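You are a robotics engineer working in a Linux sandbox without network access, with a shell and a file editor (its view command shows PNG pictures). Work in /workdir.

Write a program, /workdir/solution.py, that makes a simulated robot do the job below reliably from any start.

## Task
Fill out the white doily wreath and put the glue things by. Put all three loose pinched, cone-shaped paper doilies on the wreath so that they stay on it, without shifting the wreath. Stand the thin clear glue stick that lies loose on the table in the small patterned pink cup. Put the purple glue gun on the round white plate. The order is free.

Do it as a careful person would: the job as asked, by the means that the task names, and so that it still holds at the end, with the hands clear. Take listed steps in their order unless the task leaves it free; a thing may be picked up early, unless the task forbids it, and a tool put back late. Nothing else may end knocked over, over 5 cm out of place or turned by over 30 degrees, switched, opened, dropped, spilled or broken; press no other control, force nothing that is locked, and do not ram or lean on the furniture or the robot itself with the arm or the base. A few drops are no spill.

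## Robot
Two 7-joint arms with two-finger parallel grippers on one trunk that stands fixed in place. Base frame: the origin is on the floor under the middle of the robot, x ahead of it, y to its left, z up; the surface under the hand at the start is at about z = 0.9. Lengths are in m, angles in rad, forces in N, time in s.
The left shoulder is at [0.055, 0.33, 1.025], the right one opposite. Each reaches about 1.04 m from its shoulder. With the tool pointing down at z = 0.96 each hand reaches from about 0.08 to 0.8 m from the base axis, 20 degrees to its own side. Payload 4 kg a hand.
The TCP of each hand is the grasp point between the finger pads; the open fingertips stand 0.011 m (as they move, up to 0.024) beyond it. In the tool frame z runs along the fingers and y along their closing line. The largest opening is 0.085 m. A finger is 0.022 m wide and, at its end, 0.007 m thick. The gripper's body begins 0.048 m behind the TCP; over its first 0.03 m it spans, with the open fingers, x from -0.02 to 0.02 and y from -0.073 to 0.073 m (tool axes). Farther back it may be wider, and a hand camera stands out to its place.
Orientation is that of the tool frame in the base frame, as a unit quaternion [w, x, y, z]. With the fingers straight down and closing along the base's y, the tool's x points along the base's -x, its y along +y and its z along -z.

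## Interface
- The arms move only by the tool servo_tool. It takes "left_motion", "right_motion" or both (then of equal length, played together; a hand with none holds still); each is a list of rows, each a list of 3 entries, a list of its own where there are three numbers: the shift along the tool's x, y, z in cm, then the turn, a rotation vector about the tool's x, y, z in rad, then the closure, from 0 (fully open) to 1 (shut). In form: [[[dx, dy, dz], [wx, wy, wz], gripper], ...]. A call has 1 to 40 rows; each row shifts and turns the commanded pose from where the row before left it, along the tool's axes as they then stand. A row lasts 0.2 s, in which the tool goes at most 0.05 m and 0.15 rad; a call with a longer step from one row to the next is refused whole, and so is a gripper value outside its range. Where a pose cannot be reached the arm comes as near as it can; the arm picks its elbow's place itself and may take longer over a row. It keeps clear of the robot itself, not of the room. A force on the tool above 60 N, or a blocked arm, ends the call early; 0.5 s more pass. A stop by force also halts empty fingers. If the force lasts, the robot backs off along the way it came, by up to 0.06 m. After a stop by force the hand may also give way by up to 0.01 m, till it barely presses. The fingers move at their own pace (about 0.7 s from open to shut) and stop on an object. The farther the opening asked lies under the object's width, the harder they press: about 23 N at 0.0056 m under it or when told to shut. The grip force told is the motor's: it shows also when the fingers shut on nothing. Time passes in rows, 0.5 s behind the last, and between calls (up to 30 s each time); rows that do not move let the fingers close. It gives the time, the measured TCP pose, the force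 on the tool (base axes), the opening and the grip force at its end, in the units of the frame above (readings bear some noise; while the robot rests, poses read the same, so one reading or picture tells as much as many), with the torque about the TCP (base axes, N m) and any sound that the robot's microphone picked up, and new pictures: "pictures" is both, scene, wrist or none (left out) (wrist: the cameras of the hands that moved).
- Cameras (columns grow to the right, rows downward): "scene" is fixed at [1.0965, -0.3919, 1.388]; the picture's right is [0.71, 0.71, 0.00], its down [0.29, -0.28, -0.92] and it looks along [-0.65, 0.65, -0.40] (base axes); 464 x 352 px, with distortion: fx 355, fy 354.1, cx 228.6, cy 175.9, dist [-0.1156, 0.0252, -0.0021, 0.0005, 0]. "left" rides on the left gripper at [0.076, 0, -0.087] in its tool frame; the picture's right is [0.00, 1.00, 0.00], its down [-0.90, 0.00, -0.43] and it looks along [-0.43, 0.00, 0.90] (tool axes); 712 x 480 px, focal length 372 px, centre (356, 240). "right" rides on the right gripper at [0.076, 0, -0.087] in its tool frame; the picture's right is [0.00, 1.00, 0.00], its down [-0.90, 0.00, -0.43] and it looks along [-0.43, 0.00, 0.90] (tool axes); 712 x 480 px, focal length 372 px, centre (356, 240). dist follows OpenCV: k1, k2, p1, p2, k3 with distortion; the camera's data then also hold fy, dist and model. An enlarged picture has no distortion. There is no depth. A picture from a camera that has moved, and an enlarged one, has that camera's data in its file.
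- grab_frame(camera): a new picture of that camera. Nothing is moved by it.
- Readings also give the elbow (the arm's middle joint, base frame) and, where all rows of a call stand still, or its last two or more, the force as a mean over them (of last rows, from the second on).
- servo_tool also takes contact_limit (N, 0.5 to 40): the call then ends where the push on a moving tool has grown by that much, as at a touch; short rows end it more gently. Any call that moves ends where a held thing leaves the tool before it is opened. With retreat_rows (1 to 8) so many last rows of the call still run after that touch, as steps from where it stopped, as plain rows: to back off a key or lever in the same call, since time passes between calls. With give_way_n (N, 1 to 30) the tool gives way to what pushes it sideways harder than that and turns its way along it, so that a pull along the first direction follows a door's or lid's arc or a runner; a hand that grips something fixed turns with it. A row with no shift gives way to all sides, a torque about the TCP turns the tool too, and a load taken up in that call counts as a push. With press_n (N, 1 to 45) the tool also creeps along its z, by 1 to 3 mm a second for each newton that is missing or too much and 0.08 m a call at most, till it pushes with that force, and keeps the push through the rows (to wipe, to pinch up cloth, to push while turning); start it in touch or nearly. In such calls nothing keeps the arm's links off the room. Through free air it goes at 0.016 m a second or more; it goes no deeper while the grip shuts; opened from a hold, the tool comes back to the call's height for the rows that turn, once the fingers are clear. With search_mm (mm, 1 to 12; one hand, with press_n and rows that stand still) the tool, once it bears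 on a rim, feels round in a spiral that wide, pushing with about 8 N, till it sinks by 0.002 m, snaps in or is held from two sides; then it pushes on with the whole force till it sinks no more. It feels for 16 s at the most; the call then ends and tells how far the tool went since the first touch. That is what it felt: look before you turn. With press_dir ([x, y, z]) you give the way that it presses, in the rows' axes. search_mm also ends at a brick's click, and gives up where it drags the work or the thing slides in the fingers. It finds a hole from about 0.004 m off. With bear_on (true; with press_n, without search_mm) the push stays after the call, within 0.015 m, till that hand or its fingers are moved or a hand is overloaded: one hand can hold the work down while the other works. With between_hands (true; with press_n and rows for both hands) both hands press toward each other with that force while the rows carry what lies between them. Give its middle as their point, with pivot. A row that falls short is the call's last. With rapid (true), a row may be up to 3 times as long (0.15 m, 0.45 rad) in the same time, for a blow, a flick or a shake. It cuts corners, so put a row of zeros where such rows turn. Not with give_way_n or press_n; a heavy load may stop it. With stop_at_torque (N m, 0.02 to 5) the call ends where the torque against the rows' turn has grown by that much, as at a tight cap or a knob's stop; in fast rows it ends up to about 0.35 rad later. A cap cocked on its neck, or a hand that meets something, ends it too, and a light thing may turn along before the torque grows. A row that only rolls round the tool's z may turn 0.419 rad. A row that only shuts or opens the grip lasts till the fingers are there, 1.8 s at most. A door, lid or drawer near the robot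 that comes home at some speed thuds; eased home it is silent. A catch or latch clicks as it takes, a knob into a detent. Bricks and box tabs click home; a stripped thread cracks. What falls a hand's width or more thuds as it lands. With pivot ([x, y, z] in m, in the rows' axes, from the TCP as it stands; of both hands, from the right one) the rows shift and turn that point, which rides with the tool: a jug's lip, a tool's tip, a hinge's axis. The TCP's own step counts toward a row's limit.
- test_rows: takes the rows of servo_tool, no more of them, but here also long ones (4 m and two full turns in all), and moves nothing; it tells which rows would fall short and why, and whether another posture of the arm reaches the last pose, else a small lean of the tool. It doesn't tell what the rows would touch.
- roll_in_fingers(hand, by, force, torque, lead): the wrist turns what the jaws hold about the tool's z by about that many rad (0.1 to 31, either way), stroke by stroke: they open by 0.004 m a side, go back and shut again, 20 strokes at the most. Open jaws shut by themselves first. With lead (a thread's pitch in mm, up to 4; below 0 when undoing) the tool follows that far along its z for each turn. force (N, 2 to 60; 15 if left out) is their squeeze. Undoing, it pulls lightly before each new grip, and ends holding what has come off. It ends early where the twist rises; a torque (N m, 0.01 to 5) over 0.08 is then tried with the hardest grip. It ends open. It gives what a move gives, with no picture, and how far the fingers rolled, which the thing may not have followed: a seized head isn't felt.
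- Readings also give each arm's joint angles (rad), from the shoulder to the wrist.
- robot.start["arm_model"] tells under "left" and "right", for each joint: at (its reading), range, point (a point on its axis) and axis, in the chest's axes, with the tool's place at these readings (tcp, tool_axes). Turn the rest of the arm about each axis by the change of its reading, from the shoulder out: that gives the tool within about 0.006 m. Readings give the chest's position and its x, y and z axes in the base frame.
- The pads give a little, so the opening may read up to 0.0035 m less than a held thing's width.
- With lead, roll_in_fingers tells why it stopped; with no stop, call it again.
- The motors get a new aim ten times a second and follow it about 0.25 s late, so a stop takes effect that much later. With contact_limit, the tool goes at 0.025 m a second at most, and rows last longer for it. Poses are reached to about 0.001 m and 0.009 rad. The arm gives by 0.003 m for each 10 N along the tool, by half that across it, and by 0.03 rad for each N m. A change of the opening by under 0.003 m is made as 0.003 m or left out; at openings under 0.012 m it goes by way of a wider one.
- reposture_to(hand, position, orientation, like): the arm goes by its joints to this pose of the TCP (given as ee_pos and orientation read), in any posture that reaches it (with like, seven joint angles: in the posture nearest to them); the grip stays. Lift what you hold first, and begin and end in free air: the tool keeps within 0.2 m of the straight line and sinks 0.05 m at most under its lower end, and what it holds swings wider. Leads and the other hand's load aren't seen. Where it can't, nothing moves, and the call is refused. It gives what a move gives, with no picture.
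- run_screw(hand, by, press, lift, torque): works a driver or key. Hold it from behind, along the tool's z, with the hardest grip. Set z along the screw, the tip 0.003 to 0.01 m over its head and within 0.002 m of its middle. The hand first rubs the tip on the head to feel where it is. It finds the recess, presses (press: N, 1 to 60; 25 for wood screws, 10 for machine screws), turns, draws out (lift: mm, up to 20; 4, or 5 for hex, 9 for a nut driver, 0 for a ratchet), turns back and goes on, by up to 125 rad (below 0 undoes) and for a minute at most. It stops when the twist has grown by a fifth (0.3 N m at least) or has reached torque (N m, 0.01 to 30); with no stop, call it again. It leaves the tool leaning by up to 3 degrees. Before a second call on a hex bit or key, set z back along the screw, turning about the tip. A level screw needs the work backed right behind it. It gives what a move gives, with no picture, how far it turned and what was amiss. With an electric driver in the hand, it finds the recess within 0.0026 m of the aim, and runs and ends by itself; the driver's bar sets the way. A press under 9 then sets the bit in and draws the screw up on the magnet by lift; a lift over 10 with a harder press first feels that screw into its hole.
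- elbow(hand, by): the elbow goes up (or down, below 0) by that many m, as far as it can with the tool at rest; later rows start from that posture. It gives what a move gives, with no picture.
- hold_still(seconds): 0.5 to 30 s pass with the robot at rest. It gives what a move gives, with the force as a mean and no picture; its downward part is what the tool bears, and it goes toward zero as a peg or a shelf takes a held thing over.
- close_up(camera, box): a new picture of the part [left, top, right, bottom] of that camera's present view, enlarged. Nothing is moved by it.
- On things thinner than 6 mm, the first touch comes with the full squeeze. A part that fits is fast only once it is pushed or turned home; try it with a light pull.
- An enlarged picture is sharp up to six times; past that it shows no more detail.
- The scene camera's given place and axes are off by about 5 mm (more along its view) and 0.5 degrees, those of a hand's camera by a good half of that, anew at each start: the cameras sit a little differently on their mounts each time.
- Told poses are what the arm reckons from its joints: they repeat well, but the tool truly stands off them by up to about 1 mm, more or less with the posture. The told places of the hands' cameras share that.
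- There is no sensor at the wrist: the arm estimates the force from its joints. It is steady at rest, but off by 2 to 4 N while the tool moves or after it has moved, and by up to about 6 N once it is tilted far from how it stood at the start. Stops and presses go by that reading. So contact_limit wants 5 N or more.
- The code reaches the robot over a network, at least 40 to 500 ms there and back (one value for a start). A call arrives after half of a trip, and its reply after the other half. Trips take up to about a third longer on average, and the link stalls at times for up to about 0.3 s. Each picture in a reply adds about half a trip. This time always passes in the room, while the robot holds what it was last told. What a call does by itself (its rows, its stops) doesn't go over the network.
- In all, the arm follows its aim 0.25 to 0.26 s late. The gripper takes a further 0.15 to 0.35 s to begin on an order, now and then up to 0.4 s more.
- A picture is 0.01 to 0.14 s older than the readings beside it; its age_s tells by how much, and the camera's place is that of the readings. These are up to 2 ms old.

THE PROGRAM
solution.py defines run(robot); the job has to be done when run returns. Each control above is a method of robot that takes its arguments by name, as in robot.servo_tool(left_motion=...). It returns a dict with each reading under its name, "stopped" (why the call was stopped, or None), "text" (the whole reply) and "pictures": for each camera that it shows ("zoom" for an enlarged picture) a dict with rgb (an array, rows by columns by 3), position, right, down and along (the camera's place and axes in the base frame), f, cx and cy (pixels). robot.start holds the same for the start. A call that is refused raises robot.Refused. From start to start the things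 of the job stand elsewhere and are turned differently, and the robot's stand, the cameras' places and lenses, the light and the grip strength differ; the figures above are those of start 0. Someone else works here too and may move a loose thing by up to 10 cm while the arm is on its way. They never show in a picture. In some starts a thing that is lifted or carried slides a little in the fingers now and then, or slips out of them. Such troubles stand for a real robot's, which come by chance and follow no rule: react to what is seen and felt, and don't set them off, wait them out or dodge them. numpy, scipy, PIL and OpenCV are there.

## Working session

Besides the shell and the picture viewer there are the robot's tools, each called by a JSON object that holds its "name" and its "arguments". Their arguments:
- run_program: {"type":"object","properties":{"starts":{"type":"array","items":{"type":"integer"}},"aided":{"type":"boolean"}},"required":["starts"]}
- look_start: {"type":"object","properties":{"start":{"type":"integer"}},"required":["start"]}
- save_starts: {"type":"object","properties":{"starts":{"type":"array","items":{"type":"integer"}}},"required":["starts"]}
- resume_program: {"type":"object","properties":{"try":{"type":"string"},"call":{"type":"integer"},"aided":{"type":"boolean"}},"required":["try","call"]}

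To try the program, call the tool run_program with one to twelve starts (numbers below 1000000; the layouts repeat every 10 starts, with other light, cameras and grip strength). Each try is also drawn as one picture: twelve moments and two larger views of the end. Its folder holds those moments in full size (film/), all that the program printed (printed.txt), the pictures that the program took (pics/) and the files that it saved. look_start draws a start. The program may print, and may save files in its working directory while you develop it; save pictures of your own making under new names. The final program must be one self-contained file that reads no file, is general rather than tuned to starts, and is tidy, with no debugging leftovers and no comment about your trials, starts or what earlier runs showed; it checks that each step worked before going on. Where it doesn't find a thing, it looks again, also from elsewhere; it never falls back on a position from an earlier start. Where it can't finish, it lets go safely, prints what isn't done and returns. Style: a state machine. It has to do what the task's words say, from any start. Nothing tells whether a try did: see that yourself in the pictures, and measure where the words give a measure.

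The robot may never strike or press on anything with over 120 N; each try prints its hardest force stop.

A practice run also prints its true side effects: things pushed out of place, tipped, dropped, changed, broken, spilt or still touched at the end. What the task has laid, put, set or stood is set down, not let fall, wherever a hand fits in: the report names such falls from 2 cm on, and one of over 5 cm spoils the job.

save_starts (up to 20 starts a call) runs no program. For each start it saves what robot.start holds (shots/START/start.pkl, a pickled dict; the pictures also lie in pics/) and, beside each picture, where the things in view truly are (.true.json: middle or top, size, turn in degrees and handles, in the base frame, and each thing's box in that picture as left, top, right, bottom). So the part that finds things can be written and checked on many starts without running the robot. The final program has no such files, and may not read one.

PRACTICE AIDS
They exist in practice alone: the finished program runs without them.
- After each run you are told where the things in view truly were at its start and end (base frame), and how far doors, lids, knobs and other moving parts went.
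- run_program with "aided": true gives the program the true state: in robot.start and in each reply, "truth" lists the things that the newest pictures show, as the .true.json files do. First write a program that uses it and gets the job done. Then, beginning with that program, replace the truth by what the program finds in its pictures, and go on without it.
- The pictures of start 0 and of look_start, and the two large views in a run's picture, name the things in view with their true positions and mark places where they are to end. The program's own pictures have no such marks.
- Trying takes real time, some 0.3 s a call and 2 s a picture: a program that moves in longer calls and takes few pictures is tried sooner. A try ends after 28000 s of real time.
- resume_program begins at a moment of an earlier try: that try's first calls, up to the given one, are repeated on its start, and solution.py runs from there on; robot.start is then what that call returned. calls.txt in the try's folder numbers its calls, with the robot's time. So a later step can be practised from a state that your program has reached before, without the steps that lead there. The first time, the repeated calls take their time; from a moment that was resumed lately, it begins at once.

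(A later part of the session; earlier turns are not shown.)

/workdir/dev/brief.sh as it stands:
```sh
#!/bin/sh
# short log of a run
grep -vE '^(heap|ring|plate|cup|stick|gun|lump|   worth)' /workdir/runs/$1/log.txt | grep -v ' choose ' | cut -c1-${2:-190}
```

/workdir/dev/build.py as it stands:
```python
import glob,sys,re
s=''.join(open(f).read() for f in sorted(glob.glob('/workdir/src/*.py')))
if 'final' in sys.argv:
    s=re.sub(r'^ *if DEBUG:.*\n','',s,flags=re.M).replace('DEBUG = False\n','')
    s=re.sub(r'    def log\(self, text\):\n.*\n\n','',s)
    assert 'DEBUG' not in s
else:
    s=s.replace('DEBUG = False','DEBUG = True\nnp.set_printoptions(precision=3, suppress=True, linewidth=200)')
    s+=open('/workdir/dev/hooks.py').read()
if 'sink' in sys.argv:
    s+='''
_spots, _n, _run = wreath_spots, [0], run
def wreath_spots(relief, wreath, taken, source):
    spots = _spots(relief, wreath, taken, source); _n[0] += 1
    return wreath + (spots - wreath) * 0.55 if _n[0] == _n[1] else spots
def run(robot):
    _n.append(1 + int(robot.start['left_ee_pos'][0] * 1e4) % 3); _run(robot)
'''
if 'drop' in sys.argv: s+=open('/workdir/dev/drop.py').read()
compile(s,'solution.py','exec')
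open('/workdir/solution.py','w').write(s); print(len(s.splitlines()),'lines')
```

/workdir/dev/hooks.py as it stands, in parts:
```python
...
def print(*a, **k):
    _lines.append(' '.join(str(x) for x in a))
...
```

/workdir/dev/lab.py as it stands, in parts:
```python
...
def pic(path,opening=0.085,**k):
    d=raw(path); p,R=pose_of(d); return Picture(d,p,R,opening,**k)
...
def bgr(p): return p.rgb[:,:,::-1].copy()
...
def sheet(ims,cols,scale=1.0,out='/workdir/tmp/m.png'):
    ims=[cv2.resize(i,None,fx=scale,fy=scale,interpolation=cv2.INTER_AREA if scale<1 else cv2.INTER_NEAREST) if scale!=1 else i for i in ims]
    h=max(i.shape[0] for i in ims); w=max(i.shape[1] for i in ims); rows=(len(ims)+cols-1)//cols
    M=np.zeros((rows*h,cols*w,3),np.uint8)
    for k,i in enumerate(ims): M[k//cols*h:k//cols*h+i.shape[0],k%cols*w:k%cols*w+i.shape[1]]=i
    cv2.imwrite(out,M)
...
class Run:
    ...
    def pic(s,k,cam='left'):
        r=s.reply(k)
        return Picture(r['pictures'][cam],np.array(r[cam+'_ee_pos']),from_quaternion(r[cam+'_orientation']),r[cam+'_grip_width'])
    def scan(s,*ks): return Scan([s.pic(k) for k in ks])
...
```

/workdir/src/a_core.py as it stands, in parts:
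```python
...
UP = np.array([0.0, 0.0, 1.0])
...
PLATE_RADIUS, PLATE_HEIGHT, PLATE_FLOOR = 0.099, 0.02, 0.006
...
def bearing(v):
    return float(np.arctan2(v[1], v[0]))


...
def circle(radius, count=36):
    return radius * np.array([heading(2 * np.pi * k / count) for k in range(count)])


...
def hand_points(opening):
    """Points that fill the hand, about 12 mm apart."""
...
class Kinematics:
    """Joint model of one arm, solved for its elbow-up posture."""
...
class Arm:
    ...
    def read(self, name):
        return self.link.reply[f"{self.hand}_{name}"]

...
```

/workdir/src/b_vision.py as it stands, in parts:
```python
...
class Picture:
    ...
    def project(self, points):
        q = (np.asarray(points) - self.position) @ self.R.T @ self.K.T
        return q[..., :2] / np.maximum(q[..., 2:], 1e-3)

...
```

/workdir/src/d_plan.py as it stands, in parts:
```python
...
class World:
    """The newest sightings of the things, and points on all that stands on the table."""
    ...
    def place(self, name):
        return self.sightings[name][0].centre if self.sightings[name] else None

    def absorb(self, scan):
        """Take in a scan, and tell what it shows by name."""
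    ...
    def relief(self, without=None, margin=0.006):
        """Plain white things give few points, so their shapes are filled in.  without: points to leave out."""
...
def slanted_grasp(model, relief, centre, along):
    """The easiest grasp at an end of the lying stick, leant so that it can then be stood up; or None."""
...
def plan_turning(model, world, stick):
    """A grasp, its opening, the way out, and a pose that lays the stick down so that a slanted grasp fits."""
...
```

```bash
cd /workdir && cat tmp/x8.py; sh dev/brief.sh 016_start14 | head -40; cat dev/hooks.py
```

```text
exec(open('/workdir/dev/lab.py').read())
rng=np.random.default_rng(1)
for f in sorted(glob.glob('/workdir/tmp/world_013*.pkl')):
    d,start=pickle.load(open(f,'rb')); w=World(); vars(w).update(d); model=Kinematics(start,'left')
    st=w.sightings['stick'][0]; rel=w.relief(margin=0.003); res=Counter(); bad=[]; ts=[]
    tree=cKDTree(w.grid); w.is_table|=cKDTree(st.points[:,:2]).query(w.grid[:,:2])[0]<0.015
    for it in range(60):
        c=st.centre+rng.uniform(0.0,0.2)*heading(rng.uniform(0,6.3)); a=rotation(rng.uniform(-1.6,1.6)*UP)@st.along
        body=line(c-0.051*a,c+0.051*a,0.004)
        if rel.clashes(body) or w.is_table[tree.query(body)[1]].mean()<0.75 or c[0]<.13: continue
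        k=SimpleNamespace(centre=c,along=a,points=body); t=time.time()
        if slanted_grasp(model,w.relief(),c,a): res['slant']+=1; continue
        try:
            (p,R),o,_=plan_turning(model,w,k); cl=w.relief(margin=0.003).clashes(p+hand_points(o)@R.T)
            res['turn' if cl==0 else 'turn-clash']+=1
            if cl: bad.append(('clash',cl,c[:2].round(3).tolist(),round(np.degrees(bearing(a)))))
        except Setback: res['fail']+=1; bad.append(('fail',c[:2].round(3).tolist(),round(np.degrees(bearing(a)))))
        ts.append(round(time.time()-t,1))
    print(f[-15:],dict(res),'t',sorted(ts)[-3:],'cup',w.place('cup'),bad,flush=True)
[0] #0 survey [0.35  0.416 1.184] 0.0851
mount [-0.005  0.001  0.002] [-6.5 -8.3  2.3 -7.1]
[30] #11 look_at_stick [0.222 0.178 1.236] 0.0851
   bar in cup 0.049461626
   bar in cup 0.019161247
   bar in cup 0.057784464
[42] #17 turn_stick [0.153 0.191 1.096] 0.0851
   still 0.0
turn_stick: a thing is no longer where it was seen
[50] #18 recover [0.195 0.171 0.964] 0.03
[61] #22 look_at_stick [0.234 0.198 1.237] 0.03
   bar in cup 0.04838581
   bar in cup 0.015424356
   bar in cup 0.05695115
look_at_stick: the stick is nowhere to be seen
[115] #46 recover [0.625 0.132 1.238] 0.0851
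[122] #48 look_at_stick [0.234 0.198 1.236] 0.0851
   bar in cup 0.04657506
   bar in cup 0.019897329
   bar in cup 0.057287306
look_at_stick: the stick is nowhere to be seen
[170] #69 recover [0.626 0.132 1.238] 0.0851
[176] #71 look_at_stick [0.234 0.198 1.236] 0.0851
   bar in cup 0.0488999
   bar in cup 0.019448483
   bar in cup 0.059281368
look_at_stick: the stick is nowhere to be seen
[226] #92 recover [0.626 0.131 1.238] 0.0851
[232] #94 look_at_doilies [0.234 0.198 1.236] 0.0851
   plan [0.59  0.099 0.9  ] [0.593 0.089 0.97 ] [ 0.425 -0.87   0.25 ] [ 0.346 -0.099 -0.933] 0.042 score -0.9 az 80 lift 0.089 turn 0 across 0.010
[250] #103 pick_doily [0.565 0.085 1.086] 0.0851
   still 1.0
   still 1.0
[264] #107 lay_doily [0.593 0.089 1.03 ] 0.0015
   still 1.0
[278] #111 look_at_doilies [0.599 0.538 1.123] 0.0344
   on wreath 559 488 [0.024 0.155 0.094] hole 0
   on wreath 9 8 [-0.163  0.057  0.092] hole 0
   plan [ 0.554 -0.002  0.9  ] [ 0.544 -0.004  0.965] [-0.75  -0.433 -0.5  ] [ 0.433  0.25  -0.866] 0.042 score 1.0 az 130 lift 0.092 turn 0 across 0.003
[298] #120 pick_doily [ 0.529 -0.005  1.086] 0.0851


# development wrapper: prints go to log.txt, replies are recorded for offline replay
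import builtins, pickle, traceback, time as _time
_lines = []
CAP = [900, 7]
def print(*a, **k):
    _lines.append(' '.join(str(x) for x in a))
class _Rec:
    def __init__(self, robot):
        self._r, self.start, self.Refused, self.calls, self.truth = robot, robot.start, robot.Refused, [], {}
        self.calls.append(('start', {}, self._slim(robot.start)))
    def _slim(self, r):
        out = {k: v for k, v in r.items() if k != 'pictures'}
        out['pictures'] = {c: {k: v for k, v in d.items() if k != 'rgb'} for c, d in (r.get('pictures') or {}).items()}
        return out
    def __getattr__(self, name):
        def call(**k):
            try:
                r = getattr(self._r, name)(**k)
            except self.Refused as e:
                self.calls.append((name, k, str(e))); print('   REFUSED', name, str(e)[:200]); raise
            self.calls.append((name, k, self._slim(r)))
            if r.get('stopped'): print('   call', len(self.calls) - 1, 'stopped:', r['stopped'][:110])
            return r
        return call
_log = Job.log
def _log2(self, text):
    _log(self, f"#{len(self.arm.link.robot.calls) - 1} {text}")
    if text == 'choose' and (self.arm.link.reply['t'] > CAP[0] or sum(not l.startswith(('[', ' ', 'stick ', 'cup ', 'plate ', 'gun ', 'heap', 'ring', 'lump', 'held', 'mount')) for l in _lines) > CAP[1]): raise TimeoutError('dev cap')
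Job.log = _log2
def run(robot):
    rec = _Rec(robot)
    try:
        Job(rec).run()
    except Exception:
        print(traceback.format_exc())
    finally:
        open('log.txt', 'w').write('\n'.join(_lines) + '\n')
        pickle.dump(rec.calls, open('calls.pkl', 'wb'))
        for l in _lines:
            if not l.startswith(('[', ' ', 'stick ', 'cup ', 'plate ', 'gun ', 'heap', 'ring', 'lump', 'held', 'mount')): builtins.print(l[:1500])
        builtins.print('t', rec.calls[-1][2]['t'] if isinstance(rec.calls[-1][2], dict) else '', 'cpu', round(_time.process_time()))
```

```bash
cd /workdir && cat > tmp/z2.py <<'EOF'
exec(open('/workdir/dev/lab.py').read())
r=Run('016_start14')
start=r.calls[0][2]
model=Kinematics(start,'left')
w=World()
for ks in ((6,7,8),(9,10,11),(12,13,14),(15,16,17),(23,24,25),(26,27,28)):
    f=w.absorb(r.scan(*ks)); print(ks,{k:[t.centre for t in v] for k,v in f.items() if v})
tr=[t for t in r.calls[28][2]['truth'] if t['name'] in('glue stick','side plate','candle cup')]
print(tr)
st=w.sightings['stick'][0]
print(st.centre,np.degrees(bearing(st.along)))
print(slanted_grasp(model,w.relief(),st.centre,st.along))
t=time.time()
g,o,slide,lay=plan_turning(model,w,st)
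print(time.time()-t,g,o,slide,lay)
p=r.pic(26); im=bgr(p)
def dots(P,c):
    for u,v in p.project(P).astype(int): cv2.circle(im,(u,v),1,c,-1)
dots(st.points,(0,0,255)); dots(st.points+slide,(0,255,0))
H=g[0]+hand_points(o)@g[1].T; dots(H[H[:,2]<0.93],(255,0,0))
dots(lay[0]+(st.points-g[0])@g[1]@lay[1].T,(0,255,255))
dots(w.place('plate')+circle(PLATE_RADIUS)+PLATE_HEIGHT*UP,(255,255,0))
sheet([im],1,1.5)
EOF
rm -f tmp/m.png; python3 tmp/z2.py
```

```text
(6, 7, 8) {'wreath': [array([0.5945, 0.3922, 0.9   ])], 'plate': [array([0.3814, 0.1103, 0.9   ])], 'doily': [array([0.546 , 0.0002, 0.9   ]), array([0.5861, 0.0999, 0.9   ]), array([0.7095, 0.0992, 0.9   ])]}
(9, 10, 11) {'plate': [array([0.3796, 0.1093, 0.9   ])], 'cup': [array([0.211 , 0.0542, 0.9   ])], 'stick': [array([0.1941, 0.1749, 0.9   ])]}
(12, 13, 14) {'plate': [array([0.381 , 0.1071, 0.9   ])], 'cup': [array([0.2104, 0.0546, 0.9   ])], 'stick': [array([0.1937, 0.1753, 0.9   ])]}
(15, 16, 17) {'stick': [array([0.1937, 0.1753, 0.9   ])]}
(23, 24, 25) {'plate': [array([0.3804, 0.1087, 0.9   ])], 'cup': [array([0.2111, 0.0548, 0.9   ])], 'stick': [array([0.2844, 0.1454, 0.9   ])]}
(26, 27, 28) {'stick': [array([0.2849, 0.1444, 0.9   ])]}
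[{'name': 'glue stick', 'centre': [0.285, 0.146, 0.904], 'size': [0.102, 0.007, 0.007], 'yaw': 100.0, 'tilt': 4, 'foot_top_z': [0.9, 0.907]}, {'name': 'candle cup', 'top': [0.21, 0.056, 0.904], 'size': [0.024, 0.024], 'yaw': 131.0}, {'name': 'side plate', 'centre': [0.38, 0.11, 0.91], 'size': [0.2, 0.197, 0.02], 'yaw': 0.0, 'tilt': 0, 'foot_top_z': [0.9, 0.92]}]
[0.2849 0.1444 0.9   ] 98.5487407625016
None
0.15104150772094727 (array([0.2786, 0.1867, 0.9264]), array([[-0.1378,  0.9889,  0.0557],
       [ 0.9169,  0.1487, -0.3704],
       [-0.3746, -0.    , -0.9272]])) 0.03 [-0.017  0.017  0.   ] (array([0.2654, 0.2294, 0.9264]), array([[ 0.5509,  0.8044, -0.2226],
       [ 0.7458, -0.5941, -0.3013],
       [-0.3746, -0.    , -0.9272]]))
```

View /workdir/tmp/m.png

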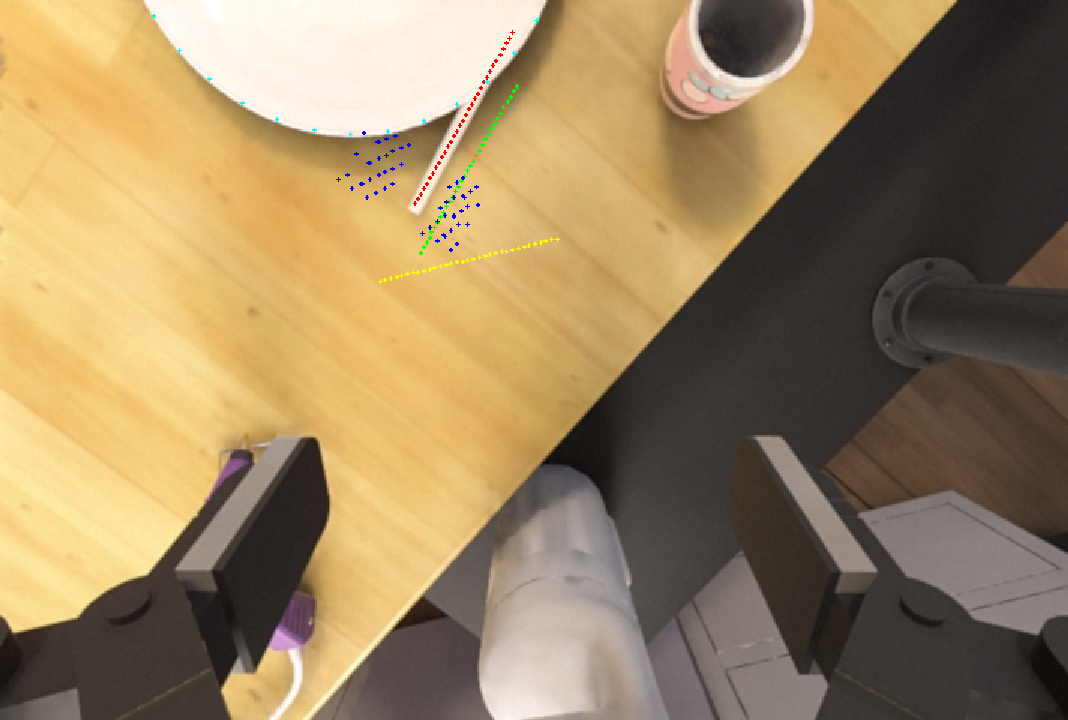

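```bash
cd /workdir && python3 dev/build.py && sed -n 15,26p runs/016_start14/calls.txt | cut -c1-200
```

```text
1610 lines
15 39.6 s servo_tool
16 40.8 s servo_tool
17 42.0 s servo_tool
18 50.3 s servo_tool
19 51.6 s servo_tool
20 53.0 s servo_tool
21 54.5 s servo_tool
22 60.7 s reposture_to
23 64.0 s servo_tool
24 65.5 s servo_tool
25 66.8 s servo_tool
26 70.4 s servo_tool
```

{"name": "resume_program", "arguments": {"try": "016_start14", "call": 22, "aided": true}}

```text
start 14: the program ran to its end; ended at 404 s after 134 calls; force stops 0; side effects: none; picture: runs/017_start14/film.png
truly, at the start (base frame, m): pinched doily middle [0.583, 0.098, 0.919], its own corners [[0.555, 0.074, 0.962], [0.558, 0.142, 0.921], [0.569, 0.152, 0.906], [0.548, 0.072, 0.954]], 33% lying open; doily wreath middle [0.593, 0.391, 0.958], turned 0.0 degrees; pinched doily middle [0.55, -0.005, 0.922], its own corners [[0.516, 0.044, 0.932], [0.534, -0.05, 0.942], [0.534, -0.058, 0.929], [0.52, 0.041, 0.942]], 24% lying open; pinched doily middle [0.708, 0.098, 0.917], its own corners [[0.737, 0.071, 0.951], [0.667, 0.065, 0.906], [0.656, 0.076, 0.913], [0.749, 0.07, 0.942]], 32% lying open; glue stick middle [0.194, 0.176, 0.903], turned 100.0 degrees; candle cup top [0.21, 0.056, 0.904], turned 131.0 degrees; hot glue gun middle [0.228, 0.378, 0.92], turned -40.0 degrees; side plate middle [0.38, 0.11, 0.91], turned 0.0 degrees; small cup middle [0.21, 0.056, 0.935], turned 131.0 degrees; bare foam ring middle [0.3, -0.19, 0.913], turned 0.0 degrees
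truly, at the end (base frame, m): pinched doily middle [0.581, 0.53, 1.007], its own corners [[0.562, 0.495, 1.047], [0.56, 0.572, 1.025], [0.568, 0.586, 1.011], [0.553, 0.496, 1.041]], 37% lying open; doily wreath middle [0.593, 0.391, 0.958], turned 0.0 degrees; pinched doily middle [0.48, 0.473, 1.01], its own corners [[0.456, 0.522, 1.035], [0.465, 0.427, 1.028], [0.46, 0.421, 1.014], [0.463, 0.517, 1.043]], 27% lying open; pinched doily middle [0.476, 0.265, 0.998], its own corners [[0.478, 0.255, 1.038], [0.438, 0.225, 0.986], [0.433, 0.232, 0.99], [0.524, 0.254, 1.027]], 33% lying open; glue stick middle [0.209, 0.052, 0.955], turned 176.0 degrees; candle cup top [0.21, 0.056, 0.904], turned 131.0 degrees; hot glue gun middle [0.384, 0.106, 0.926], turned -40.0 degrees; side plate middle [0.38, 0.11, 0.91], turned 0.0 degrees; spare ribbon middle [0.355, -0.38, 0.9], its own corners [[0.534, -0.404, 0.9], [0.535, -0.366, 0.9], [0.176, -0.356, 0.9], [0.175, -0.394, 0.9]], 100% lying open; glue drip tile middle [0.335, -0.48, 0.903], turned 0.0 degrees; glue stick in the gun middle [0.381, 0.108, 0.975], slid to 0.0 (shut 0.0, open 0.036); jar of pearl beads middle [0.41, -0.6, 0.935], turned 0.0 degrees; wooden craft stick middle [0.49, -0.45, 0.901], turned -2.0 degrees; wooden craft stick middle [0.49, -0.477, 0.901], turned 0.0 degrees; coral ribbon spool middle [0.205, -0.485, 0.913], turned 30.0 degrees; wooden craft stick middle [0.49, -0.504, 0.901], turned 2.0 degrees
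truly, parts that move: glue stick in the gun slides from 0 (shut) to 36 (open) mm: 0 at the start, 0 to 0 on the way, 0 at the end; glue gun trigger slides from 0 (shut) to 8 (open) mm: -0 at the start, -0 to -0 on the way, -0 at the end
All done.
t 404.1 cpu 38
```

```bash
cd /workdir; sh dev/brief.sh 017_start14 | head -40
```

```text
[61] #0 survey [0.234 0.198 1.237] 0.03
mount [-0.005  0.001  0.002] [-6.7 -8.5  2.2 -7.4]
   bar 148 40 0.008 [np.float64(-0.014999999999999993)]
[80] #10 look_at_stick [0.223 0.179 1.236] 0.0851
   bar 147 42 0.0075 [np.float64(-0.014999999999999993)]
   bar in cup 0.05375413
   bar in cup 0.017896395
   bar in cup 0.056879606
   bar 157 37 0.0075 [np.float64(-0.017999999999999995)]
[92] #16 turn_stick [0.237 0.155 1.096] 0.0851
   still 1.0
   call 19 stopped: stopped in row 6 (left hand): the force on the tool changed by as much as was asked; the commanded pose now li
   still None
[117] #27 look_at_stick [0.258 0.219 0.965] 0.03
   bar 174 90 0.0085 [np.float64(0.0029999999999999957)]
   bar in cup 0.048967686
   bar in cup 0.018237952
   bar in cup 0.05841664
   bar 105 105 0.008 [np.float64(-0.0010000000000000078), np.float64(0.0010000000000000078)]
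[131] #33 lift_stick [0.192 0.202 1.096] 0.0851
   still 1.0
   call 36 stopped: stopped in row 7 (left hand): the force on the tool changed by as much as was asked; the commanded pose now li
   still 1.0
[155] #40 stand_stick [0.224 0.071 1.163] 0.0068
held (np.float32(9.058748), array([-0.01 , -0.   ,  0.023]), array([0.731, 0.   , 0.682])) 47.0
   rim [0.    0.001 0.069] 0.23713605105876923
[183] #49 look_at_stick [0.254 0.107 1.122] 0.022
   bar in cup 0.4916167
   bar in cup 0.57404715
   bar in cup 0.5805358
[191] #52 look_at_doilies [0.176 0.076 1.116] 0.0851
   plan [0.59  0.099 0.9  ] [0.594 0.091 0.973] [ 0.483 -0.837  0.259] [ 0.129 -0.224 -0.966] 0.042 score -0.5 az 90 lift 0.097 turn 0 across 0.010
[211] #61 pick_doily [0.562 0.085 1.086] 0.0851
   still 1.0
   still 1.0
[224] #65 lay_doily [0.594 0.091 1.034] 0.0015
   still 0.9982960596379127
[239] #69 look_at_doilies [0.593 0.552 1.137] 0.0344
   on wreath 407 297 [-0.009  0.153  0.098] hole 0
   on wreath 11 10 [0.068 0.123 0.103] hole 0
```

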